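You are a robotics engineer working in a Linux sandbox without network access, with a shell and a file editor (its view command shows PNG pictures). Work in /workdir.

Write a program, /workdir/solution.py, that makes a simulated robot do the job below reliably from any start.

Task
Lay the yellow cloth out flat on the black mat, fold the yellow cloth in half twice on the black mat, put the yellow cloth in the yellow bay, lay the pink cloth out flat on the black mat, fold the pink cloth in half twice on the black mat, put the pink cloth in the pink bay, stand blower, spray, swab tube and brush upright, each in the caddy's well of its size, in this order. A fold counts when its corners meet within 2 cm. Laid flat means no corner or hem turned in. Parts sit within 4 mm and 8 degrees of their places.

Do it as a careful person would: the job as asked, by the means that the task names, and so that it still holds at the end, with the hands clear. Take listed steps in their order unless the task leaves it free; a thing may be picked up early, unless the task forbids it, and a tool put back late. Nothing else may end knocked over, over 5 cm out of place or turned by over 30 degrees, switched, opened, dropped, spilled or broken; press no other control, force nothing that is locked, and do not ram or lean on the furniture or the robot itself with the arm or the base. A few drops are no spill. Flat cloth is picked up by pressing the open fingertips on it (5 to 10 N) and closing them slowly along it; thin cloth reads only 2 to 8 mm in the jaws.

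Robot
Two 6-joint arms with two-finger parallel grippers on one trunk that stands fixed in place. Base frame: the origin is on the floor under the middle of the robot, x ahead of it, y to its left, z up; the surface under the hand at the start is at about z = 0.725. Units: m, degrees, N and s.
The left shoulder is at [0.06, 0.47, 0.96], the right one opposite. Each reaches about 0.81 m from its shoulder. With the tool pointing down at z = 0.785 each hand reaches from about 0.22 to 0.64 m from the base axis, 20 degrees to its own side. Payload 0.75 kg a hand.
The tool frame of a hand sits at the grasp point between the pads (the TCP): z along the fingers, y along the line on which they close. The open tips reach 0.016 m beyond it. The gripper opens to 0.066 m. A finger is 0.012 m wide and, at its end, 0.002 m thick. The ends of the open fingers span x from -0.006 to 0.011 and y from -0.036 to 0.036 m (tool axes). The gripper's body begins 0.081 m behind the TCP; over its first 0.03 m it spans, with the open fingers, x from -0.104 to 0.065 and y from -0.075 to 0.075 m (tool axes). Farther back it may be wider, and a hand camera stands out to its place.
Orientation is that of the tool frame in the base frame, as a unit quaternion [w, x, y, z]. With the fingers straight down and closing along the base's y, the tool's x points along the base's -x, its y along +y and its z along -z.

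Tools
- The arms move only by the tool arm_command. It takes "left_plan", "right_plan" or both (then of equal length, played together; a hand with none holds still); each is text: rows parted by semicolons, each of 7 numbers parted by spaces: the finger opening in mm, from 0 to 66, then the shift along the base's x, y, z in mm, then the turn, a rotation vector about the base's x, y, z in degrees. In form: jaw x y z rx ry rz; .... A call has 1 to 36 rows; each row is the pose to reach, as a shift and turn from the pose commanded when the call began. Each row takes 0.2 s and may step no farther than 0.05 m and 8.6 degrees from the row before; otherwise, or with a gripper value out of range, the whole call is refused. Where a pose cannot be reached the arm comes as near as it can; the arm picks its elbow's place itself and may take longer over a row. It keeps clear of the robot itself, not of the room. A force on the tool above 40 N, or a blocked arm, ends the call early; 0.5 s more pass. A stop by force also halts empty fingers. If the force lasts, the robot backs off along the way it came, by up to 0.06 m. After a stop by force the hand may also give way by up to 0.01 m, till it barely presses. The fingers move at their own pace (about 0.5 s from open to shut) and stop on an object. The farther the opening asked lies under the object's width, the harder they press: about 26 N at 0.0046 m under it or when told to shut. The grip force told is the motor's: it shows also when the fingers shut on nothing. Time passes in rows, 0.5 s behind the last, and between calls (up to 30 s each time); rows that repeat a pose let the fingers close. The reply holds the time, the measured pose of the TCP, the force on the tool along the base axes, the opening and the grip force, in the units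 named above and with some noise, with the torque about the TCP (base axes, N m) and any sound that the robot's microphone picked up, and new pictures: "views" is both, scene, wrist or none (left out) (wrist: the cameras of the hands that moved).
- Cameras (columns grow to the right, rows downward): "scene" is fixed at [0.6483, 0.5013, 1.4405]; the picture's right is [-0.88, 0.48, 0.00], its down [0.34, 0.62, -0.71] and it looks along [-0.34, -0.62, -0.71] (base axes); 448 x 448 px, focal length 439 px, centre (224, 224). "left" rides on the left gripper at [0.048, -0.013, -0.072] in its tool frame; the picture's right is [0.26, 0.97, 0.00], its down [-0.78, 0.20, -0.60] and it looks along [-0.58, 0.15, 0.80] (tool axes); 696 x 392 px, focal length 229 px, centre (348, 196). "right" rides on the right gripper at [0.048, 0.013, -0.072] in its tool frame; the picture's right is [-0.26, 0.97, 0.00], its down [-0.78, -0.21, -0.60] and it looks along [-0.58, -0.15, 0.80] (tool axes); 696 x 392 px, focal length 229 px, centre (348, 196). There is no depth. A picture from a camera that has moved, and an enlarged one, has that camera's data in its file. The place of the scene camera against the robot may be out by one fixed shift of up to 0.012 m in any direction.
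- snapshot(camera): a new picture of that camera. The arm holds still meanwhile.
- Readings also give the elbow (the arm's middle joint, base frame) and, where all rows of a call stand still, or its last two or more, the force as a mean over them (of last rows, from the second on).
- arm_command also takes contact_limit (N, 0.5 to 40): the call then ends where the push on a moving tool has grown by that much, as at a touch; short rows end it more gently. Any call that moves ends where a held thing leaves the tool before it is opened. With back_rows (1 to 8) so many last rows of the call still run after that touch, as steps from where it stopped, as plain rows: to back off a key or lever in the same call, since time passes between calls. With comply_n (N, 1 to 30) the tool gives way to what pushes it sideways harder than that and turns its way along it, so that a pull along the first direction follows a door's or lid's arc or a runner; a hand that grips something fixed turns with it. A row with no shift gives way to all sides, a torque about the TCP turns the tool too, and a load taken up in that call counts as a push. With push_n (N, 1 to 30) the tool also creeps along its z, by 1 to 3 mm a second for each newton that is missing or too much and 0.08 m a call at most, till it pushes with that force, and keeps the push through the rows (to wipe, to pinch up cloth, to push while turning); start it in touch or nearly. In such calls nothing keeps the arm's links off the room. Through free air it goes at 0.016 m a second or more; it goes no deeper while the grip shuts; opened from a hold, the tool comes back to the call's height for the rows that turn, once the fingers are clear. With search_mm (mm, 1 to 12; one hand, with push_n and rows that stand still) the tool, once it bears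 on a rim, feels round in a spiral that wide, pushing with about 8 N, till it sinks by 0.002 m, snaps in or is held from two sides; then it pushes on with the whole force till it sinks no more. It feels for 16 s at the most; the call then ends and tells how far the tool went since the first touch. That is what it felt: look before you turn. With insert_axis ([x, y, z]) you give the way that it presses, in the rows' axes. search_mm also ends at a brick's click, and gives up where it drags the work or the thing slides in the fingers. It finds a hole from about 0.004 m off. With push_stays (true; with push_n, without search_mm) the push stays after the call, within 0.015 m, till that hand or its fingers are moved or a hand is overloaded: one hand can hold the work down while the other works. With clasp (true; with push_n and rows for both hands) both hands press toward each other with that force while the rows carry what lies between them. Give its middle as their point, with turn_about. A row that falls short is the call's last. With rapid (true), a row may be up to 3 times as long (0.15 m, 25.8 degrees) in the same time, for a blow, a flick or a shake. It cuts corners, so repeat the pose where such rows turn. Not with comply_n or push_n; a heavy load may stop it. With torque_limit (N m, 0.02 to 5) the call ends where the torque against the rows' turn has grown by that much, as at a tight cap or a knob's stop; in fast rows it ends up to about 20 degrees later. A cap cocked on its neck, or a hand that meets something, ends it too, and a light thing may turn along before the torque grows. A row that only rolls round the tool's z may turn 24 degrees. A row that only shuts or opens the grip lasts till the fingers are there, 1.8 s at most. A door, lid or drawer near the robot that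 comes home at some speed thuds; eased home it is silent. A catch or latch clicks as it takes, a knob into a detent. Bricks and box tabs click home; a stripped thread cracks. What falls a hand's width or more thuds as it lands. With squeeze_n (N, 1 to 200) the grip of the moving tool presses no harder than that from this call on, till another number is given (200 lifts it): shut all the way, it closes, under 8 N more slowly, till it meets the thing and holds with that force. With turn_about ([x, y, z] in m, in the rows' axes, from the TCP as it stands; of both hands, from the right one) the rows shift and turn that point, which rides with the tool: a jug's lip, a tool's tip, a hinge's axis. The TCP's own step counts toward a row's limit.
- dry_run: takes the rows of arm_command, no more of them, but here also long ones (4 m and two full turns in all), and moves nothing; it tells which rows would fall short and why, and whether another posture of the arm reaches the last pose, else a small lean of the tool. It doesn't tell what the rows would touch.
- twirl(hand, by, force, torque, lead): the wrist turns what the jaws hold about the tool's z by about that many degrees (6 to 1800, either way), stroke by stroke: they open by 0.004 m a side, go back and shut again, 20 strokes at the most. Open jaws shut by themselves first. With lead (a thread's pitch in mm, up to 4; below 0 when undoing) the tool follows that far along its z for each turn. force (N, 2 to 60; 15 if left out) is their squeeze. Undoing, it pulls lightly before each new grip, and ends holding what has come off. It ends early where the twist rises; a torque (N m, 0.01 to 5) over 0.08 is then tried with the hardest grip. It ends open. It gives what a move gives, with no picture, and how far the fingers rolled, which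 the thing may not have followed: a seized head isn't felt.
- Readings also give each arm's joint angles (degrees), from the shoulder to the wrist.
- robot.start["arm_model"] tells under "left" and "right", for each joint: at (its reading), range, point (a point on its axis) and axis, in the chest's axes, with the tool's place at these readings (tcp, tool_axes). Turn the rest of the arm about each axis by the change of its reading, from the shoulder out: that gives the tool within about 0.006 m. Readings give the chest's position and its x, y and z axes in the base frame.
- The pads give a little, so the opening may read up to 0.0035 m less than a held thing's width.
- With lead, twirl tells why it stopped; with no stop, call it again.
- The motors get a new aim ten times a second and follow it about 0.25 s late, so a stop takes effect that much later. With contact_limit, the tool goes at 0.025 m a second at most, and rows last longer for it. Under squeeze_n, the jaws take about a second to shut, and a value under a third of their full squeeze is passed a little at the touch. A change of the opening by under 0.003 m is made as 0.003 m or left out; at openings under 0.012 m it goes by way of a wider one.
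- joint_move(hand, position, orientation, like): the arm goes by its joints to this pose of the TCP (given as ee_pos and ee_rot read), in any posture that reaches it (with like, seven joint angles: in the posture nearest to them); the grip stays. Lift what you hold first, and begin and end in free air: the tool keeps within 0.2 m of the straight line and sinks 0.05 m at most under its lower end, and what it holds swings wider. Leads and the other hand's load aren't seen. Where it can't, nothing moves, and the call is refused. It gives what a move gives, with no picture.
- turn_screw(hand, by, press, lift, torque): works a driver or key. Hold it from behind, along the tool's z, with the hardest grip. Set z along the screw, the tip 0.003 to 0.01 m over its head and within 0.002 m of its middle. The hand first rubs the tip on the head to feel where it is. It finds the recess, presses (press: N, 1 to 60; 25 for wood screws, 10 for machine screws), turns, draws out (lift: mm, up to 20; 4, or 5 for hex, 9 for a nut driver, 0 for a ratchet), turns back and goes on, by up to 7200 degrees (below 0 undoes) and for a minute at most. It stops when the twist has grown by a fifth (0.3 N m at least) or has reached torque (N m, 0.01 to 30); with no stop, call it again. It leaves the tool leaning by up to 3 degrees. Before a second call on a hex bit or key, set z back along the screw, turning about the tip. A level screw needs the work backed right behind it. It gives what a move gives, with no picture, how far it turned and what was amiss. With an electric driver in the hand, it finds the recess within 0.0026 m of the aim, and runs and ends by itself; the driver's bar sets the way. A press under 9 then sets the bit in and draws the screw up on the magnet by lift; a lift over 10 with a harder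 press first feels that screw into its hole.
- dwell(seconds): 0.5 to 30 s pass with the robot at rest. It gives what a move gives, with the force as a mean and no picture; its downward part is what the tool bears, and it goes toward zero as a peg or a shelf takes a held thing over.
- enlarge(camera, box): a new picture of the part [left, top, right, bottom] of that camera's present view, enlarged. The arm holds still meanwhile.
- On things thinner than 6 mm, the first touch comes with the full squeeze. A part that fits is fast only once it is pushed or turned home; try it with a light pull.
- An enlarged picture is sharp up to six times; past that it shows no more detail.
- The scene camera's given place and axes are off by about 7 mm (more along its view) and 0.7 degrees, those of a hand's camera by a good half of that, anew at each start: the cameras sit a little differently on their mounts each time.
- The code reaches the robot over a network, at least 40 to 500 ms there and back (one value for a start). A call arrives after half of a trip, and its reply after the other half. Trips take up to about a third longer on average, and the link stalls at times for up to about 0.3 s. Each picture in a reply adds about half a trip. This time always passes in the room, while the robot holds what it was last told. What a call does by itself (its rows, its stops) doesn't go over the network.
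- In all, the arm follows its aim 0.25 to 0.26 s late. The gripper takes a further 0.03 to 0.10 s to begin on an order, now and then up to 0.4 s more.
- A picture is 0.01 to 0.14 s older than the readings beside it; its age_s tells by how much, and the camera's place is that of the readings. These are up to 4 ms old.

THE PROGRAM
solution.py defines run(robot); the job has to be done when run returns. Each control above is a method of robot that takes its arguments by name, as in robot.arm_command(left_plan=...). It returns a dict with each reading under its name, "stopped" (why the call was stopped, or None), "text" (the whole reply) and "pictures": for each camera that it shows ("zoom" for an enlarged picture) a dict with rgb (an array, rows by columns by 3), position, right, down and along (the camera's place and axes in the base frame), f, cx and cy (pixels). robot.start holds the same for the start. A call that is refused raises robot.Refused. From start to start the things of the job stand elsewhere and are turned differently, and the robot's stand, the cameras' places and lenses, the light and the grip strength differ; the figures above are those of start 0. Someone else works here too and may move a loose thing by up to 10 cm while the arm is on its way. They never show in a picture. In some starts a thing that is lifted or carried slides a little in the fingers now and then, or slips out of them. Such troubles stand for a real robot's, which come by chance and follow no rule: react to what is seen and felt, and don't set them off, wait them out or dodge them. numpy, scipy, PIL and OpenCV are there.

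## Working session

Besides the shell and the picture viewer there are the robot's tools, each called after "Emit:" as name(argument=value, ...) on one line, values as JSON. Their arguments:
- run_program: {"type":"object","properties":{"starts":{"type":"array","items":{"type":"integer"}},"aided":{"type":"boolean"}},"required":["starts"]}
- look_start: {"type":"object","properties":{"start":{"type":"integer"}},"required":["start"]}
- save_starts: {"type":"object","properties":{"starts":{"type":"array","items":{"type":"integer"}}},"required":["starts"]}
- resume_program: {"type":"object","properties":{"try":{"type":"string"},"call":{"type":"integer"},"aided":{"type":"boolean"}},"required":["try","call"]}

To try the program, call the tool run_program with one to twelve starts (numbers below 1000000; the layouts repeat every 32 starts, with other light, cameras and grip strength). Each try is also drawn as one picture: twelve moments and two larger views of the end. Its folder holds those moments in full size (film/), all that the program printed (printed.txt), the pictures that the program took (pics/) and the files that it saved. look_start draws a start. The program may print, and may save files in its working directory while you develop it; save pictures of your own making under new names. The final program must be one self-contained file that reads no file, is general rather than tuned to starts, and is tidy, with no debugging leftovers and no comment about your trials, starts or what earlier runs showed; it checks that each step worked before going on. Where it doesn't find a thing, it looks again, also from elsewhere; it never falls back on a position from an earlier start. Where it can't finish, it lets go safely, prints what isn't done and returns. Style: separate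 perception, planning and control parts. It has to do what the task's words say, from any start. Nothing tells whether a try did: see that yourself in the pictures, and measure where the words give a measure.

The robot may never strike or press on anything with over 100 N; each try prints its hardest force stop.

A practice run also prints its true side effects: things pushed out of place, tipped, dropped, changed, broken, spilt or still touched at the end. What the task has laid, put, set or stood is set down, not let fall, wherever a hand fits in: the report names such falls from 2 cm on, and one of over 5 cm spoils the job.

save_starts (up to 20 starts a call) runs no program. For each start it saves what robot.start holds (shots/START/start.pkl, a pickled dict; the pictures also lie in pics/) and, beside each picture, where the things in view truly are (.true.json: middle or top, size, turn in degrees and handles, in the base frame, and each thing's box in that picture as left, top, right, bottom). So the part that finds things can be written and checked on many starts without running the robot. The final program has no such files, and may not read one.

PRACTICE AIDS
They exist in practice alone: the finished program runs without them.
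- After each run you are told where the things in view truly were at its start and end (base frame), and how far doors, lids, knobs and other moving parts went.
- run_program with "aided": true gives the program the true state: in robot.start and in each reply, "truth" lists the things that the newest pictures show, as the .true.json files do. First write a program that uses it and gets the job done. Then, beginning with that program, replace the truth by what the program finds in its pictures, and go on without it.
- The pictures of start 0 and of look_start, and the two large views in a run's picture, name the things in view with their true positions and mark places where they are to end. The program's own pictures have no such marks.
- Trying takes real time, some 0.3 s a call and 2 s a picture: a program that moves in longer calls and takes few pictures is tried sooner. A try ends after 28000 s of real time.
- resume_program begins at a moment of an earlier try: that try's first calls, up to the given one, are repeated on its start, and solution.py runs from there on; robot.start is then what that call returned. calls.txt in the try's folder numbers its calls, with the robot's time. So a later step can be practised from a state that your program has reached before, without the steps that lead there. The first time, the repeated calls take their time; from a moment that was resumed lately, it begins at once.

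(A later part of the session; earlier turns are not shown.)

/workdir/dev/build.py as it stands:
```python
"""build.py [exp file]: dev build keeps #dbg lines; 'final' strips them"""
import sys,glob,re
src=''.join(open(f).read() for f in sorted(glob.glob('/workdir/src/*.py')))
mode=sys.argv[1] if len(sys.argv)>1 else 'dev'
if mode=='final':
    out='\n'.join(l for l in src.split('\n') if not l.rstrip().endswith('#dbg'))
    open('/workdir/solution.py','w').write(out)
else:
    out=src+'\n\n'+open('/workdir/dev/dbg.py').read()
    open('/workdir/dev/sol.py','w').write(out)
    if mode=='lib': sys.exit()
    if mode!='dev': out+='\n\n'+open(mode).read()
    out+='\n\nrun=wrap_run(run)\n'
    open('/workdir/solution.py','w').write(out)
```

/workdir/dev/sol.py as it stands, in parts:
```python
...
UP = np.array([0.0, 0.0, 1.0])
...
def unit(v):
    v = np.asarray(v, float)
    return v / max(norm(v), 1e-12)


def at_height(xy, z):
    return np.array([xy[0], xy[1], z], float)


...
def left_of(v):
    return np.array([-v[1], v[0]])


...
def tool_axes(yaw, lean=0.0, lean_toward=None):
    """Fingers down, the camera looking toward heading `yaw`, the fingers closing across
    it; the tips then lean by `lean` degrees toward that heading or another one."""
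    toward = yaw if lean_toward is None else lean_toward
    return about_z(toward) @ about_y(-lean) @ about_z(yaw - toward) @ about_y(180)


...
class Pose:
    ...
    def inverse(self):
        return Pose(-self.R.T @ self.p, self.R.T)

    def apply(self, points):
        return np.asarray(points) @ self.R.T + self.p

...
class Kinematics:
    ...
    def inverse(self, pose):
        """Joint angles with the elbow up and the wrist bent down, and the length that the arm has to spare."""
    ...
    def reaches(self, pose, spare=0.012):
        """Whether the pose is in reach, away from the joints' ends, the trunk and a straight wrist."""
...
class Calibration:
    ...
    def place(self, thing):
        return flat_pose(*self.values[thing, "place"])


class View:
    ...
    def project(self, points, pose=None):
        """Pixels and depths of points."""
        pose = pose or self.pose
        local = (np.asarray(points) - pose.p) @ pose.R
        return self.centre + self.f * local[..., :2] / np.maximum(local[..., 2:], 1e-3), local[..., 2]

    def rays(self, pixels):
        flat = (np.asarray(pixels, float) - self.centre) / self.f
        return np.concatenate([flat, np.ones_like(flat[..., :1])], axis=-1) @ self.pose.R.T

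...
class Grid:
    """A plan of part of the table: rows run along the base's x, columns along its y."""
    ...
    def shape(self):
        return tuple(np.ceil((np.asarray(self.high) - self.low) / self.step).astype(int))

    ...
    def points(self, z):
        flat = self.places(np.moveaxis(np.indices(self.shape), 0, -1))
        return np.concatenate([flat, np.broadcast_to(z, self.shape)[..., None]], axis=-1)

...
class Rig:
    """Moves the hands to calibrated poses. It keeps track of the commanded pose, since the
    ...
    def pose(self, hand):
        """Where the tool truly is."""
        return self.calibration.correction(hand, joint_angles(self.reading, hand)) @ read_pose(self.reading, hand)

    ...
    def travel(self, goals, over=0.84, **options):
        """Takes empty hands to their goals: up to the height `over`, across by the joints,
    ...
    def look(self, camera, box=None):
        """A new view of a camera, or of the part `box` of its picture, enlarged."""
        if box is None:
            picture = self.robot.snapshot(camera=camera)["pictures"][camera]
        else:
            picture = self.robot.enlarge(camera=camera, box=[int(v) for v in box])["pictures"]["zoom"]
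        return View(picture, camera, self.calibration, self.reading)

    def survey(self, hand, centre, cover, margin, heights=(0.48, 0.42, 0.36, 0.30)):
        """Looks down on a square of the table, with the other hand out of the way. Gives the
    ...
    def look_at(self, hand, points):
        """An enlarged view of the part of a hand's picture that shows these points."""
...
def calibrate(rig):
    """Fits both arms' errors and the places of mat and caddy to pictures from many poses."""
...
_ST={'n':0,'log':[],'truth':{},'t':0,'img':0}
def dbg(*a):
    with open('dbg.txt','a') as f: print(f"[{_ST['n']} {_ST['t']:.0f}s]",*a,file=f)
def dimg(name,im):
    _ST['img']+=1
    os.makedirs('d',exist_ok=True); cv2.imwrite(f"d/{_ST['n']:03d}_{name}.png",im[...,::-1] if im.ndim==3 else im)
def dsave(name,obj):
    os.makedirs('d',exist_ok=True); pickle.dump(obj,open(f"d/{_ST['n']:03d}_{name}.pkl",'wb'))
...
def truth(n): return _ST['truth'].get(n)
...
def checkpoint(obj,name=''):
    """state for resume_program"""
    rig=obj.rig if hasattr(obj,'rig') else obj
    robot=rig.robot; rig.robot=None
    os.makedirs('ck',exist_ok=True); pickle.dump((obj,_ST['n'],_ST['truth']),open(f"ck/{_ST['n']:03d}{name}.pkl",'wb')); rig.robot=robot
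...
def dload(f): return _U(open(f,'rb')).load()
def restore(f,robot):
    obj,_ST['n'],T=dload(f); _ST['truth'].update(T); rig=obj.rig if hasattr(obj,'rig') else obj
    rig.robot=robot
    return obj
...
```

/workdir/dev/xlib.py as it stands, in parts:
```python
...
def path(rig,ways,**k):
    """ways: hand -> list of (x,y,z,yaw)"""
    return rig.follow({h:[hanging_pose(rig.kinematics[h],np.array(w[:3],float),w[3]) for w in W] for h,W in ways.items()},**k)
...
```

View /workdir/start0/pics/000_scene.png

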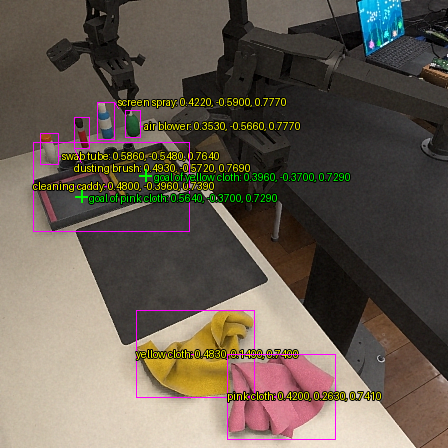

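```bash
cd /workdir && ls; ls shots/0 shots/0/pics; cat shots/0/pics/*scene*.true.json | head -c 5000; ls runs | tail -8; cat dev/seq.py dev/crop.py dev/lg.py
```

```text
dev
pics
runs
shots
solution.py
src
start0
view
shots/0:
pics
start.pkl

shots/0/pics:
000_left.json
000_left.png
000_left.true.json
000_right.json
000_right.png
000_right.true.json
000_scene.json
000_scene.png
000_scene.true.json
{"time_s": 0.0, "things": [{"name": "yellow cloth", "centre": [0.483, 0.14, 0.74], "corners": [[0.585, 0.089, 0.746], [0.572, 0.178, 0.756], [0.478, 0.23, 0.727], [0.381, 0.099, 0.726]], "top_z": 0.776, "own_corners": [[0.381, 0.099, 0.726], [0.451, 0.147, 0.726], [0.557, 0.076, 0.727], [0.478, 0.23, 0.727]], "lies_open": 0.29, "box": [136, 310, 254, 397]}, {"name": "black mat", "top": [0.45, -0.1, 0.727], "size": [0.326, 0.306], "yaw": -90.0}, {"name": "yellow bay", "top": [0.396, -0.37, 0.729], "size": [0.164, 0.164], "yaw": -90.0}, {"name": "pink cloth", "centre": [0.42, 0.263, 0.741], "corners": [[0.458, 0.194, 0.749], [0.509, 0.29, 0.745], [0.363, 0.324, 0.74], [0.335, 0.236, 0.728]], "top_z": 0.764, "own_corners": [[0.429, 0.337, 0.726], [0.504, 0.282, 0.726], [0.403, 0.32, 0.729], [0.329, 0.294, 0.726]], "lies_open": 0.27, "box": [227, 354, 335, 439]}, {"name": "pink bay", "top": [0.564, -0.37, 0.729], "size": [0.164, 0.164], "yaw": -90.0}, {"name": "air blower", "centre": [0.353, -0.566, 0.777], "size": [0.038, 0.038, 0.104], "yaw": 75.0, "tilt": 0, "foot_top_z": [0.725, 0.829], "box": [125, 110, 140, 137]}, {"name": "screen spray", "centre": [0.422, -0.59, 0.777], "size": [0.032, 0.032, 0.104], "yaw": 162.0, "tilt": 0, "foot_top_z": [0.725, 0.829], "box": [97, 102, 114, 139]}, {"name": "swab tube", "centre": [0.586, -0.548, 0.764], "size": [0.026, 0.026, 0.078], "yaw":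 168.0, "tilt": 0, "foot_top_z": [0.725, 0.803], "box": [40, 133, 58, 164]}, {"name": "dusting brush", "centre": [0.493, -0.572, 0.769], "size": [0.021, 0.021, 0.088], "yaw": -78.0, "tilt": 0, "foot_top_z": [0.725, 0.813], "box": [74, 117, 89, 148]}, {"name": "cleaning caddy", "centre": [0.48, -0.396, 0.739], "size": [0.223, 0.34, 0.028], "yaw": -90.0, "tilt": 0, "foot_top_z": [0.725, 0.753], "box": [33, 142, 189, 231]}]}041_start200
042_start200
043_start300
043_start301
043_start302
043_start303
043_start304
043_start305
"""seq.py size cols imgpat RUN... : pictures of each run in sequence, wrapped"""
import cv2,glob,numpy as np,sys,re
H=int(sys.argv[1]); cols=int(sys.argv[2]); rows=[]
for n in sys.argv[4:]:
  for r in sorted(glob.glob(f'/workdir/runs/{n}*')):
    ims=[]
    for f in sorted(glob.glob(r+'/d/*.png')):
        if not re.search(sys.argv[3],f.split('/')[-1]): continue
        im=cv2.imread(f); m=min(im.shape[:2]); im=im[(im.shape[0]-m)//2:,(im.shape[1]-m)//2:][:m,:m]; im=cv2.resize(im,(H,H),interpolation=cv2.INTER_AREA)
        cv2.putText(im,r.split('start')[-1]+' '+f.split('/')[-1][:-4],(2,11),0,0.4,(255,255,0),1); ims.append(im)
    if len(ims)<=cols//2: rows+=ims
    else:
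        while len(rows)%cols: rows.append(np.zeros((H,H,3),np.uint8))
        rows+=ims
while len(rows)%cols: rows.append(np.zeros((H,H,3),np.uint8))
cv2.imwrite('/workdir/view/a.png',np.vstack([np.hstack(rows[i:i+cols]) for i in range(0,len(rows),cols)]))
"""crop.py mm_per_px cols pkl... : rectified crops around the cloth"""
import sys,glob; sys.path.insert(0,'/workdir/dev')
from sol import *
step=float(sys.argv[1]); cols=int(sys.argv[2]); ims=[]; half=float(os.environ.get('HALF',0.15))
for a in sys.argv[3:]:
  for f in sorted(glob.glob('/workdir/runs/'+a+'*.pkl')):
    z,g,T=dload(f)[:3]; best=None
    for col in ('yellow','pink'):
        S=cloth_silhouette(z,col,g)
        if S and (best is None or norm(S.centre-(g.low+g.high)/2)<norm(best.centre-(g.low+g.high)/2)): best=S; colour=col
    G=Grid(best.centre-half,best.centre+half,step/1000); im,k=G.sample(z,z.rgb,CLOTH_Z); n=int(2000*half/step)-1
    im=np.clip(im*(200/np.percentile(im.max(2)[G.sample(z,colour_strength(z.rgb,colour),CLOTH_Z)[0]>0.2],80)),0,255).astype(np.uint8)
    t=T.get(colour+' cloth')
    if t:
        c=np.array(t['own_corners']); x,y,a=z.calibration.values['mat','place']; c[:,:2]=(c[:,:2]-T['black mat']['top'][:2])@about_z(np.degrees(a))[:2,:2].T+[x,y]
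        for p in c: u=G.cells(p)[::-1].round().astype(int); cv2.circle(im,tuple(map(int,u)),3,(0,255,0),1); cv2.putText(im,'%d'%round(1000*p[2]-727),tuple(map(int,u+[-14,-4])),0,0.4,(0,255,255),1)
    cv2.putText(im,f.split('_start')[1].replace('/d/',' ')[:-4]+(' %.2f'%t['lies_open'] if t else ''),(2,12),0,0.45,(0,255,255),1); ims.append(im[:n,:n])
while len(ims)%cols: ims.append(ims[0]*0)
cv2.imwrite('/workdir/view/a.png',np.vstack([np.hstack(ims[i:i+cols]) for i in range(0,len(ims),cols)])[...,::-1])
import sys,pickle,glob,re,numpy as np
r=glob.glob(f'/workdir/runs/{sys.argv[1]}*')[0]; a,b=int(sys.argv[2]),int(sys.argv[3]); h=sys.argv[4] if len(sys.argv)>4 else None
for n,name,k,rep,t in pickle.load(open(r+'/log.pkl','rb')):
    if a<=n<=b:
        extra=[l for l in rep['text'].split('\n') if not re.match(r'(left_|right_|time|chest)',l)]
        print(n,name,rep.get('time'),{x:(v.count(';')+1 if 'plan' in x else v) for x,v in k.items()},' | '.join(extra)[:300])
        if h and h+'_ee_pos' in rep: print('    ',rep[h+'_ee_pos'],rep[h+'_joint angles'],rep[h+'_ft_force'],rep[h+'_width'],rep[h+'_grip_force'])
```

```bash
cd /workdir && python3 - <<'E'
import json,glob
names=set()
for f in glob.glob('shots/*/pics/*.true.json'):
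    for t in json.load(open(f))['things']: names.add(t['name'])
print(names)
import numpy as np
for s in range(32):
    T={t['name']:t for f in glob.glob(f'shots/{s}/pics/*.true.json') for t in json.load(open(f))['things']}
    c=np.array(T['cleaning caddy']['centre'][:2])
    print(s,c,[ (n[:6],np.round((np.array(T[n]['centre'][:2])-c)*1000).astype(int).tolist()) for n in ('air blower','screen spray','swab tube','dusting brush') if n in T])
E
ls runs/043_start304; head -c 1500 runs/043_start304/printed.txt
```

```text
{'pink cloth', 'screen spray', 'array drive', 'yellow cloth', 'pink bay', 'swab tube', 'air blower', 'dusting brush', 'cleaning caddy', 'yellow bay', 'black mat'}
0 [ 0.48  -0.396] [('air bl', [-127, -170]), ('screen', [-58, -194]), ('swab t', [106, -152]), ('dustin', [13, -176])]
1 [ 0.48  -0.395] [('air bl', [-152, -192]), ('screen', [-71, -177]), ('swab t', [237, -76]), ('dustin', [30, -148])]
2 [ 0.48  -0.396] [('air bl', [-196, -183]), ('screen', [-102, -173]), ('swab t', [250, -80]), ('dustin', [-33, -151])]
3 [ 0.48  -0.396] [('air bl', [-149, -180]), ('screen', [113, -152]), ('swab t', [-75, -174]), ('dustin', [180, -153])]
4 [ 0.48  -0.395] [('air bl', [-163, -173]), ('screen', [-72, -178]), ('swab t', [26, -171]), ('dustin', [96, -148])]
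5 [ 0.48  -0.396] [('air bl', [-142, -166]), ('screen', [209, -154]), ('swab t', [-56, -187]), ('dustin', [89, -176])]
6 [ 0.48  -0.395] [('air bl', [-2, -161]), ('screen', [-147, -184]), ('swab t', [-196, -195]), ('dustin', [-57, -173])]
7 [ 0.43  -0.396] [('air bl', [-167, -161]), ('screen', [-70, -167]), ('swab t', [15, -169]), ('dustin', [87, -187])]
8 [ 0.48  -0.396] [('air bl', [-179, -154]), ('screen', [-83, -169]), ('swab t', [6, -180]), ('dustin', [111, -173])]
9 [ 0.48  -0.395] [('air bl', [-61, -175]), ('screen', [-156, -168]), ('swab t', [215, -121]), ('dustin', [11, -155])]
10 [ 0.48  -0.396] [('air bl', [-113, -182]), ('screen', [-24, -152]), ('swab t', [159, -187]), ('dustin', [83, -145])]
11 [ 0.48  -0.396] [('air bl', [134, -171]), ('screen', [-130, -157]), ('swab t', [-182, -167]), ('dustin', [-71, -163])]
12 [ 0.48  -0.396] [('air bl', [-140, -171]), ('screen', [186, -173]), ('swab t', [92, -181]), ('dustin', [-25, -144])]
13 [ 0.43  -0.396] [('air bl', [-104, -173]), ('screen', [19, -199]), ('swab t', [121, -185]), ('dustin', [51, -142])]
14 [ 0.48  -0.446] [('air bl', [-116, -164]), ('screen', [168, -146]), ('swab t', [-54, -159]), ('dustin', [4, -162])]
calls.txt
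ck
d
dbg.txt
film
film.png
log.pkl
pics
printed.txt
solution.pyTraceback (most recent call last):
  File "<stdin>", line 9, in <module>
KeyError: 'cleaning caddy'
```

```bash
cd /workdir && cat > dev/x23.py <<'E'
def run(robot):
    rig=Rig(robot); calibrate(rig)
    caddy=rig.calibration.place('caddy'); arm=rig.kinematics['right']
    checkpoint(rig,'cal')
    views=[]
    def keep(name):
        v=rig.look('right'); dimg(name,v.rgb); dsave(name,(v,dict(_ST['truth']))); return v
    for k,(x,y,cover,h) in enumerate([(0,-0.11,0.1,0.25),(0,-0.2,0.24,0.40),(-0.1,-0.2,0.12,0.3),(0.12,-0.2,0.12,0.3)]):
        c=caddy.apply([x,y,0])[:2]
        v,g=rig.survey('right',c,cover,0.02,(h,))
        dimg('z%d'%k,v.rgb); dsave('z%d'%k,(v,dict(_ST['truth']))); keep('f%d'%k)
E
python3 dev/build.py dev/x23.py
```

```text
(no output)
```

Emit:
run_program(starts=[0,1,2,3], aided=true)

```text
start 0: the program ran to its end; ended at 85 s after 53 calls; force stops 0; side effects: none; picture: runs/044_start0/film.png
truly, at the start (base frame, m): yellow cloth middle [0.483, 0.14, 0.74], its own corners [[0.381, 0.099, 0.726], [0.451, 0.147, 0.726], [0.557, 0.076, 0.727], [0.478, 0.23, 0.727]], 29% lying open; black mat top [0.45, -0.1, 0.727], turned -90.0 degrees; yellow bay top [0.396, -0.37, 0.729], turned -90.0 degrees; pink cloth middle [0.42, 0.263, 0.741], its own corners [[0.429, 0.337, 0.726], [0.504, 0.282, 0.726], [0.403, 0.32, 0.729], [0.329, 0.294, 0.726]], 27% lying open; pink bay top [0.564, -0.37, 0.729], turned -90.0 degrees; air blower middle [0.353, -0.566, 0.777], turned 75.0 degrees; screen spray middle [0.422, -0.59, 0.777], turned 162.0 degrees; swab tube middle [0.586, -0.548, 0.764], turned 168.0 degrees; dusting brush middle [0.493, -0.572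, 0.769], turned -78.0 degrees; cleaning caddy middle [0.48, -0.396, 0.739], turned -90.0 degrees
truly, at the end (base frame, m): yellow cloth middle [0.483, 0.14, 0.74], its own corners [[0.381, 0.099, 0.726], [0.451, 0.147, 0.726], [0.557, 0.076, 0.727], [0.478, 0.23, 0.727]], 29% lying open; black mat top [0.45, -0.1, 0.727], turned -90.0 degrees; yellow bay top [0.396, -0.37, 0.729], turned -90.0 degrees; pink cloth middle [0.42, 0.263, 0.741], its own corners [[0.429, 0.337, 0.726], [0.504, 0.282, 0.726], [0.403, 0.32, 0.729], [0.329, 0.294, 0.726]], 27% lying open; pink bay top [0.564, -0.37, 0.729], turned -90.0 degrees; air blower middle [0.353, -0.566, 0.777], turned 75.0 degrees; screen spray middle [0.422, -0.59, 0.777], turned 162.0 degrees; swab tube middle [0.586, -0.548, 0.764], turned 168.0 degrees; dusting brush middle [0.493, -0.572, 0.769], turned -78.0 degrees; cleaning caddy middle [0.48, -0.396, 0.739], turned -90.0 degrees

start 1: the program ran to its end; ended at 70 s after 53 calls; force stops 0; side effects: none; picture: runs/044_start1/film.png
truly, at the start (base frame, m): yellow cloth middle [0.483, 0.14, 0.74], its own corners [[0.381, 0.099, 0.726], [0.451, 0.147, 0.726], [0.557, 0.076, 0.727], [0.478, 0.23, 0.727]], 29% lying open; black mat top [0.45, -0.1, 0.727], turned -90.0 degrees; yellow bay top [0.396, -0.37, 0.729], turned -90.0 degrees; pink cloth middle [0.42, 0.264, 0.741], its own corners [[0.429, 0.337, 0.726], [0.504, 0.282, 0.726], [0.403, 0.32, 0.729], [0.329, 0.294, 0.726]], 27% lying open; pink bay top [0.564, -0.37, 0.729], turned -90.0 degrees; air blower middle [0.328, -0.587, 0.777], turned 1.0 degrees; screen spray middle [0.409, -0.572, 0.777], turned 152.0 degrees; swab tube middle [0.717, -0.471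, 0.764], turned -161.0 degrees; dusting brush middle [0.51, -0.543, 0.769], turned -119.0 degrees; cleaning caddy middle [0.48, -0.395, 0.739], turned -90.0 degrees
truly, at the end (base frame, m): yellow cloth middle [0.483, 0.14, 0.74], its own corners [[0.381, 0.099, 0.726], [0.451, 0.147, 0.726], [0.557, 0.076, 0.727], [0.478, 0.23, 0.727]], 29% lying open; black mat top [0.45, -0.1, 0.727], turned -90.0 degrees; yellow bay top [0.396, -0.37, 0.729], turned -90.0 degrees; pink cloth middle [0.42, 0.264, 0.741], its own corners [[0.429, 0.337, 0.726], [0.504, 0.282, 0.726], [0.403, 0.32, 0.729], [0.329, 0.294, 0.726]], 27% lying open; pink bay top [0.564, -0.37, 0.729], turned -90.0 degrees; air blower middle [0.328, -0.587, 0.777], turned 1.0 degrees; screen spray middle [0.409, -0.572, 0.777], turned 152.0 degrees; swab tube middle [0.717, -0.471, 0.764], turned -161.0 degrees; dusting brush middle [0.51, -0.543, 0.769], turned -119.0 degrees; array drive middle [0.365, 0.501, 0.783], turned -90.0 degrees; array drive middle [0.365, 0.473, 0.783], turned -90.0 degrees; array drive middle [0.365, 0.529, 0.783], turned -90.0 degrees; cleaning caddy middle [0.48, -0.395, 0.739], turned -90.0 degrees; array drive middle [0.365, 0.557, 0.783], turned -90.0 degrees; drive rack middle [0.365, 0.515, 0.74], turned -90.0 degrees; memory module middle [0.484, 0.459, 0.748], turned -90.0 degrees

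start 2: the program ran to its end; ended at 67 s after 53 calls; force stops 0; side effects: none; picture: runs/044_start2/film.png
truly, at the start (base frame, m): yellow cloth middle [0.483, 0.14, 0.74], its own corners [[0.381, 0.099, 0.726], [0.451, 0.147, 0.726], [0.557, 0.076, 0.727], [0.478, 0.23, 0.727]], 29% lying open; black mat top [0.45, -0.1, 0.727], turned -90.0 degrees; yellow bay top [0.396, -0.37, 0.729], turned -90.0 degrees; pink cloth middle [0.42, 0.263, 0.741], its own corners [[0.429, 0.337, 0.726], [0.504, 0.282, 0.726], [0.403, 0.32, 0.729], [0.329, 0.294, 0.726]], 27% lying open; pink bay top [0.564, -0.37, 0.729], turned -90.0 degrees; air blower middle [0.284, -0.579, 0.777], turned 137.0 degrees; screen spray middle [0.378, -0.569, 0.777], turned 165.0 degrees; swab tube middle [0.73, -0.476, 0.764], turned 42.0 degrees; dusting brush middle [0.447, -0.547, 0.769], turned -101.0 degrees; cleaning caddy middle [0.48, -0.396, 0.739], turned -90.0 degrees
truly, at the end (base frame, m): yellow cloth middle [0.483, 0.14, 0.74], its own corners [[0.381, 0.099, 0.726], [0.451, 0.147, 0.726], [0.557, 0.076, 0.727], [0.478, 0.23, 0.727]], 29% lying open; black mat top [0.45, -0.1, 0.727], turned -90.0 degrees; yellow bay top [0.396, -0.37, 0.729], turned -90.0 degrees; pink cloth middle [0.42, 0.263, 0.741], its own corners [[0.429, 0.337, 0.726], [0.504, 0.282, 0.726], [0.403, 0.32, 0.729], [0.329, 0.294, 0.726]], 27% lying open; pink bay top [0.564, -0.37, 0.729], turned -90.0 degrees; air blower middle [0.284, -0.579, 0.777], turned 137.0 degrees; screen spray middle [0.378, -0.569, 0.777], turned 165.0 degrees; swab tube middle [0.73, -0.476, 0.764], turned 42.0 degrees; dusting brush middle [0.447, -0.547, 0.769], turned -101.0 degrees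; cleaning caddy middle [0.48, -0.396, 0.739], turned -90.0 degrees

start 3: the program ran to its end; ended at 69 s after 53 calls; force stops 0; side effects: none; picture: runs/044_start3/film.png
truly, at the start (base frame, m): yellow cloth middle [0.483, 0.14, 0.74], its own corners [[0.381, 0.099, 0.726], [0.451, 0.147, 0.726], [0.557, 0.076, 0.727], [0.478, 0.23, 0.727]], 29% lying open; black mat top [0.45, -0.1, 0.727], turned -90.0 degrees; yellow bay top [0.396, -0.37, 0.729], turned -90.0 degrees; pink cloth middle [0.42, 0.263, 0.741], its own corners [[0.429, 0.337, 0.726], [0.504, 0.282, 0.726], [0.403, 0.32, 0.729], [0.329, 0.294, 0.726]], 27% lying open; pink bay top [0.564, -0.37, 0.729], turned -90.0 degrees; air blower middle [0.331, -0.576, 0.777], turned 41.0 degrees; screen spray middle [0.593, -0.548, 0.777], turned -101.0 degrees; swab tube middle [0.405, -0.57, 0.764], turned -145.0 degrees; dusting brush middle [0.66, -0.549, 0.769], turned -128.0 degrees; cleaning caddy middle [0.48, -0.396, 0.739], turned -90.0 degrees
truly, at the end (base frame, m): yellow cloth middle [0.483, 0.14, 0.74], its own corners [[0.381, 0.099, 0.726], [0.451, 0.147, 0.726], [0.557, 0.076, 0.727], [0.478, 0.23, 0.727]], 29% lying open; black mat top [0.45, -0.1, 0.727], turned -90.0 degrees; yellow bay top [0.396, -0.37, 0.729], turned -90.0 degrees; pink cloth middle [0.42, 0.263, 0.741], its own corners [[0.429, 0.337, 0.726], [0.504, 0.282, 0.726], [0.403, 0.32, 0.729], [0.329, 0.294, 0.726]], 27% lying open; pink bay top [0.564, -0.37, 0.729], turned -90.0 degrees; air blower middle [0.331, -0.576, 0.777], turned 41.0 degrees; screen spray middle [0.593, -0.548, 0.777], turned -101.0 degrees; swab tube middle [0.405, -0.57, 0.764], turned -145.0 degrees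; dusting brush middle [0.66, -0.549, 0.769], turned -128.0 degrees; cleaning caddy middle [0.48, -0.396, 0.739], turned -90.0 degrees
```

```bash
cd /workdir && ls runs/044_start1/d && python3 - <<'E'
import cv2,glob,numpy as np
def ld(r,n,w):
    im=cv2.imread(glob.glob(f'runs/044_start{r}/d/*_{n}.png')[0]); print(im.shape); return cv2.resize(im,(w,int(w*im.shape[0]/im.shape[1])),interpolation=cv2.INTER_AREA)
A=np.vstack([ld(1,'z0',700),ld(1,'f1',700)]); B=np.vstack([ld(2,'z1',700),ld(3,'f2',700)])
H=max(len(A),len(B)); pad=lambda a: np.pad(a,((0,H-len(a)),(0,0),(0,0)))
cv2.imwrite('view/a.png',np.hstack([pad(A),pad(B)]))
E
```

```text
043_z0.pkl
043_z0.png
044_f0.pkl
044_f0.png
046_z1.pkl
046_z1.png
047_f1.pkl
047_f1.png
049_z2.pkl
049_z2.png
050_f2.pkl
050_f2.png
052_z3.pkl
052_z3.png
053_f3.pkl
053_f3.png
(392, 696, 3)
(392, 696, 3)
(392, 696, 3)
(392, 696, 3)
```

View /workdir/view/a.png

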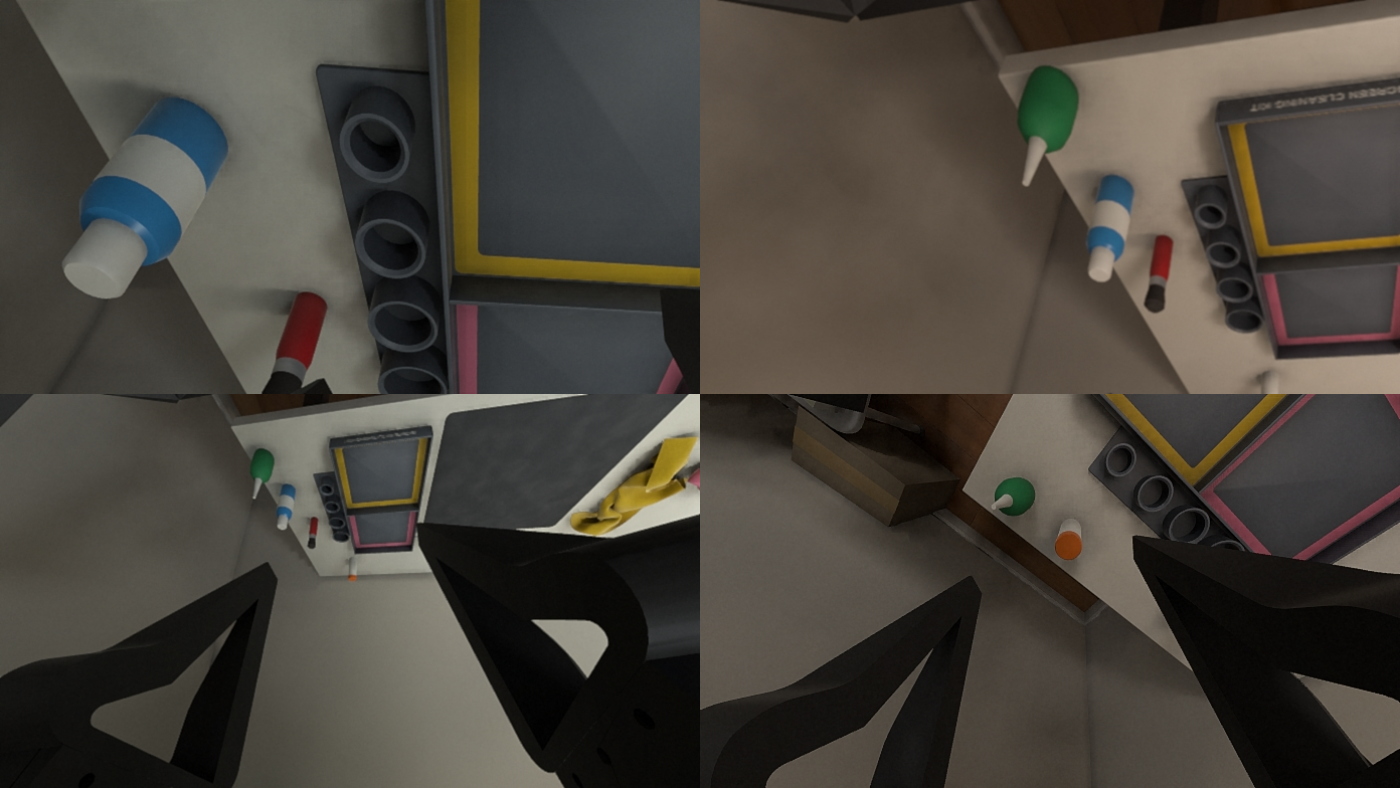

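```bash
cd /workdir && python3 - <<'E'
import sys,pickle,glob; sys.path.insert(0,'dev')
from sol import *
for r in (1,2):
  for n,name,k,rep,t in pickle.load(open(f'runs/044_start{r}/log.pkl','rb')):
    if name=='enlarge':
        v=dload(glob.glob(f'runs/044_start{r}/d/{n:03d}_z*.pkl')[0])[0]; f=dload(glob.glob(f'runs/044_start{r}/d/{n+1:03d}_f*.pkl')[0])[0]
        c=f.project(v.pose.p+v.rays([[0,0],[695,391],[695,0],[0,391]]))[0]
        print(k,v.f,v.centre,f.f,np.round(c).tolist(), rep['text'][-200:].replace('\n','|') if n<45 else '')
E
```

```text
{'camera': 'right', 'box': [150, 1, 406, 174]} 517.9 [506.1 441.3] 228.6 [[124.0, 1.0], [431.0, 173.0], [431.0, 1.0], [124.0, 173.0]] 2.27 times; it has an f, cx and cy of its own
{'camera': 'right', 'box': [94, 0, 410, 169]} 503.5 [558.9 431.2] 228.6 [[94.0, -0.0], [409.0, 177.0], [409.0, -0.0], [94.0, 177.0]] 
{'camera': 'right', 'box': [223, 4, 426, 205]} 445.8 [393.3 373.9] 228.6 [[146.0, 4.0], [502.0, 204.0], [502.0, 4.0], [146.0, 204.0]] 
{'camera': 'right', 'box': [170, 0, 407, 190]} 471.6 [470.3 403.9] 228.6 [[120.0, -0.0], [456.0, 189.0], [456.0, -0.0], [120.0, 189.0]] 
{'camera': 'right', 'box': [145, 2, 401, 176]} 515.0 [516.5 436.6] 228.6 [[118.0, 2.0], [427.0, 175.0], [427.0, 2.0], [118.0, 175.0]] 2.25 times; it has an f, cx and cy of its own
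{'camera': 'right', 'box': [96, 0, 407, 169]} 511.6 [563.5 438.1] 228.6 [[96.0, -0.0], [406.0, 174.0], [406.0, -0.0], [96.0, 174.0]] 
{'camera': 'right', 'box': [164, 0, 399, 178]} 503.4 [493.9 431.1] 228.6 [[123.0, -0.0], [439.0, 177.0], [439.0, -0.0], [123.0, 177.0]] 
{'camera': 'right', 'box': [149, 0, 441, 230]} 389.6 [437.8 333.6] 228.6 [[91.0, -0.0], [498.0, 229.0], [498.0, -0.0], [91.0, 229.0]] 
```

```bash
cd /workdir && cat > dev/t7.py <<'E'
import sys,pickle,glob; sys.path.insert(0,'/workdir/dev')
from sol import *
ims=[]
for r,names in ((1,('z0','z2','z3')),(3,('z0','z2','z3'))):
  for nm in names:
    v,T=dload(glob.glob(f'runs/044_start{r}/d/*_{nm}.pkl')[0]); C=v.calibration.place('caddy')
    g=Grid(np.array([-0.12,-0.15]),np.array([0.12,-0.07]),0.0003)
    P=C.apply(g.points(0.753)); px=v.project(P)[0].astype(np.float32)
    im=cv2.remap(v.rgb,px,None,cv2.INTER_CUBIC); im=np.clip(im*2.0,0,255).astype(np.uint8)
    for x in np.arange(-0.1,0.11,0.02): u=int((x+0.12)/0.0003); cv2.line(im,(0,u),(8,u),(255,0,0),1); cv2.putText(im,'%d'%round(x*1000),(10,u+3),0,0.35,(255,0,0),1)
    u=int((-0.11+0.15)/0.0003); im[:,u]=(0,255,0)
    ims.append(im); print(r,nm,np.round(C.inverse().apply(v.pose.p),3),v.calibration.values['caddy','place'],v.calibration.values['mat','place'],T['cleaning caddy']['centre'])
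cv2.imwrite('view/a.png',np.hstack(ims)[...,::-1])
E
python3 dev/t7.py
```

```text
1 z0 [-0.206 -0.054  0.979] [ 0.4766 -0.3734  0.0004] [ 0.447  -0.1035 -0.0009] [0.48, -0.395, 0.739]
1 z2 [-0.269 -0.019  1.03 ] [ 0.4766 -0.3734  0.0004] [ 0.447  -0.1035 -0.0009] [0.48, -0.395, 0.739]
1 z3 [-0.138 -0.133  1.023] [ 0.4766 -0.3734  0.0004] [ 0.447  -0.1035 -0.0009] [0.48, -0.395, 0.739]
3 z0 [-0.141 -0.059  0.977] [ 0.4849 -0.3765 -0.0124] [ 0.4585 -0.1065 -0.0118] [0.48, -0.396, 0.739]
3 z2 [-0.114 -0.14   1.025] [ 0.4849 -0.3765 -0.0124] [ 0.4585 -0.1065 -0.0118] [0.48, -0.396, 0.739]
3 z3 [ 0.048 -0.131  1.021] [ 0.4849 -0.3765 -0.0124] [ 0.4585 -0.1065 -0.0118] [0.48, -0.396, 0.739]
```

View /workdir/view/a.png

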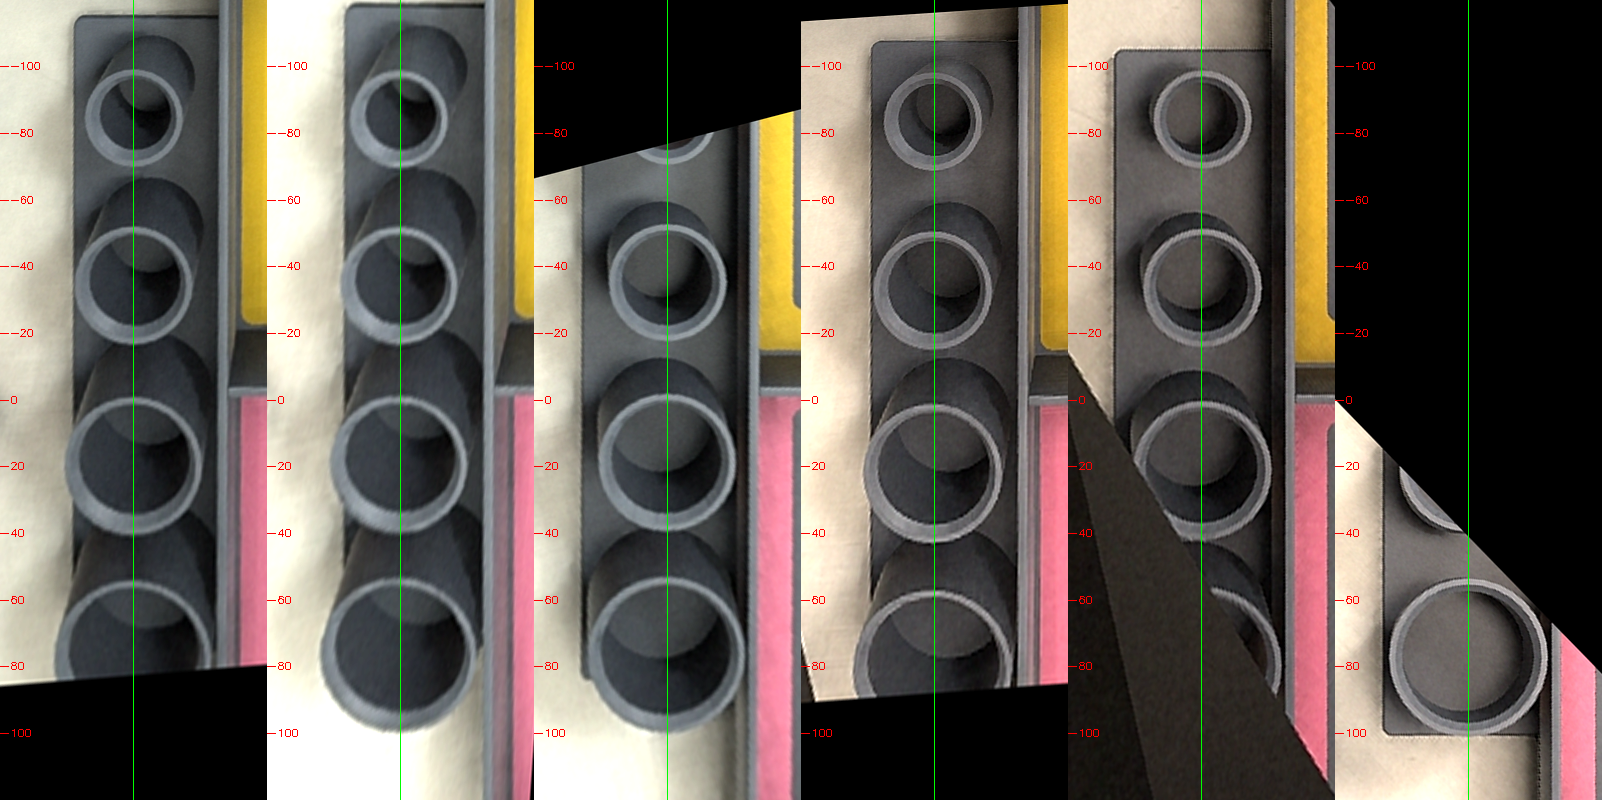

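```bash
cd /workdir && cat > dev/x23.py <<'E'
def run(robot):
    rig=restore(glob.glob('/workdir/runs/044_start0/ck/*cal.pkl')[0],robot); arm=rig.kinematics['right']
    for k,x in enumerate((0.39,0.53)):
        pose=Pose(np.array([x,-0.44,0.85]),tool_axes(-90,42))
        dbg(arm.reaches(pose))
        rig.travel({'right':pose},over=0.9,jaws={'right':66},pause=2)
        for n in (('air blower','screen spray'),('dusting brush','swab tube'))[k]:
            c=np.array(truth(n)['centre']); pts=np.array([c+[a,b,z] for a in (-.03,.03) for b in (-.03,.03) for z in (-.06,.06)])
            v=rig.look_at('right',pts); dimg('s'+n[:2],v.rgb); dsave('s'+n[:2],(v,dict(_ST['truth'])))
import glob
E
python3 dev/build.py dev/x23.py; ls runs/044_start0/ck
```

```text
041cal.pkl
```

Emit:
resume_program(try="044_start0", call=41, aided=true)

```text
start 0: the program ran to its end; ended at 75 s after 6 calls; force stops 0; side effects: none; picture: runs/045_start0/film.png
truly, at the start (base frame, m): yellow cloth middle [0.483, 0.14, 0.74], its own corners [[0.381, 0.099, 0.726], [0.451, 0.147, 0.726], [0.557, 0.076, 0.727], [0.478, 0.23, 0.727]], 29% lying open; black mat top [0.45, -0.1, 0.727], turned -90.0 degrees; yellow bay top [0.396, -0.37, 0.729], turned -90.0 degrees; pink cloth middle [0.42, 0.263, 0.741], its own corners [[0.429, 0.337, 0.726], [0.504, 0.282, 0.726], [0.403, 0.32, 0.729], [0.329, 0.294, 0.726]], 27% lying open; pink bay top [0.564, -0.37, 0.729], turned -90.0 degrees; air blower middle [0.353, -0.566, 0.777], turned 75.0 degrees; screen spray middle [0.422, -0.59, 0.777], turned 162.0 degrees; swab tube middle [0.586, -0.548, 0.764], turned 168.0 degrees; dusting brush middle [0.493, -0.572, 0.769], turned -78.0 degrees; cleaning caddy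 middle [0.48, -0.396, 0.739], turned -90.0 degrees
truly, at the end (base frame, m): yellow cloth middle [0.483, 0.14, 0.74], its own corners [[0.381, 0.099, 0.726], [0.451, 0.147, 0.726], [0.557, 0.076, 0.727], [0.478, 0.23, 0.727]], 29% lying open; black mat top [0.45, -0.1, 0.727], turned -90.0 degrees; yellow bay top [0.396, -0.37, 0.729], turned -90.0 degrees; pink cloth middle [0.42, 0.263, 0.741], its own corners [[0.429, 0.337, 0.726], [0.504, 0.282, 0.726], [0.403, 0.32, 0.729], [0.329, 0.294, 0.726]], 27% lying open; pink bay top [0.564, -0.37, 0.729], turned -90.0 degrees; air blower middle [0.353, -0.566, 0.777], turned 75.0 degrees; screen spray middle [0.422, -0.59, 0.777], turned 162.0 degrees; swab tube middle [0.586, -0.548, 0.764], turned 168.0 degrees; dusting brush middle [0.493, -0.572, 0.769], turned -78.0 degrees; cleaning caddy middle [0.48, -0.396, 0.739], turned -90.0 degrees; array drive middle [0.365, 0.501, 0.783], turned -90.0 degrees; array drive middle [0.365, 0.473, 0.783], turned -90.0 degrees; array drive middle [0.365, 0.529, 0.783], turned -90.0 degrees; array drive middle [0.365, 0.557, 0.783], turned -90.0 degrees; drive rack middle [0.365, 0.515, 0.74], turned -90.0 degrees; memory module middle [0.484, 0.459, 0.748], turned -90.0 degrees
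```

```bash
cd /workdir && cat > dev/t7.py <<'E'
import sys,pickle,glob; sys.path.insert(0,'/workdir/dev')
from sol import *
ims=[]
for n in ('air blower','screen spray','swab tube','dusting brush'):
    v,T=dload(glob.glob(f'runs/045_start0/d/*_s{n[:2]}.pkl')[0]); C=v.calibration.place('caddy')
    c=C.apply(np.array(T[n]['centre'])-[0.48,-0.37,0]); side=at_height(left_of(unit((c-v.pose.p)[:2])),0)
    s=0.00017; zz,uu=np.meshgrid(np.arange(0.115,-0.015,-s),np.arange(-0.03,0.03,s),indexing='ij')
    P=at_height(c,0.725)+zz[...,None]*UP-uu[...,None]*side
    im=cv2.remap(v.rgb,v.project(P)[0].astype(np.float32),None,cv2.INTER_CUBIC); im=np.clip(im*1.5,0,255).astype(np.uint8)
    for z in range(0,111,10): u=int((0.115-z/1000)/s); im[u,::3]=(255,255,0); cv2.putText(im,'%d'%z,(2,u-2),0,0.4,(255,0,0),1)
    for z in range(-20,21,10): u=int((0.03+z/1000)/s); im[::3,u]=(255,255,0)
    ims.append(im); print(np.round(v.pose.p-c,3))
cv2.imwrite('view/a.png',np.hstack(ims)[...,::-1])
E
python3 dev/t7.py
```

```text
[0.044 0.203 0.096]
[-0.025  0.227  0.095]
[-0.053  0.187  0.103]
[0.04  0.211 0.098]
```

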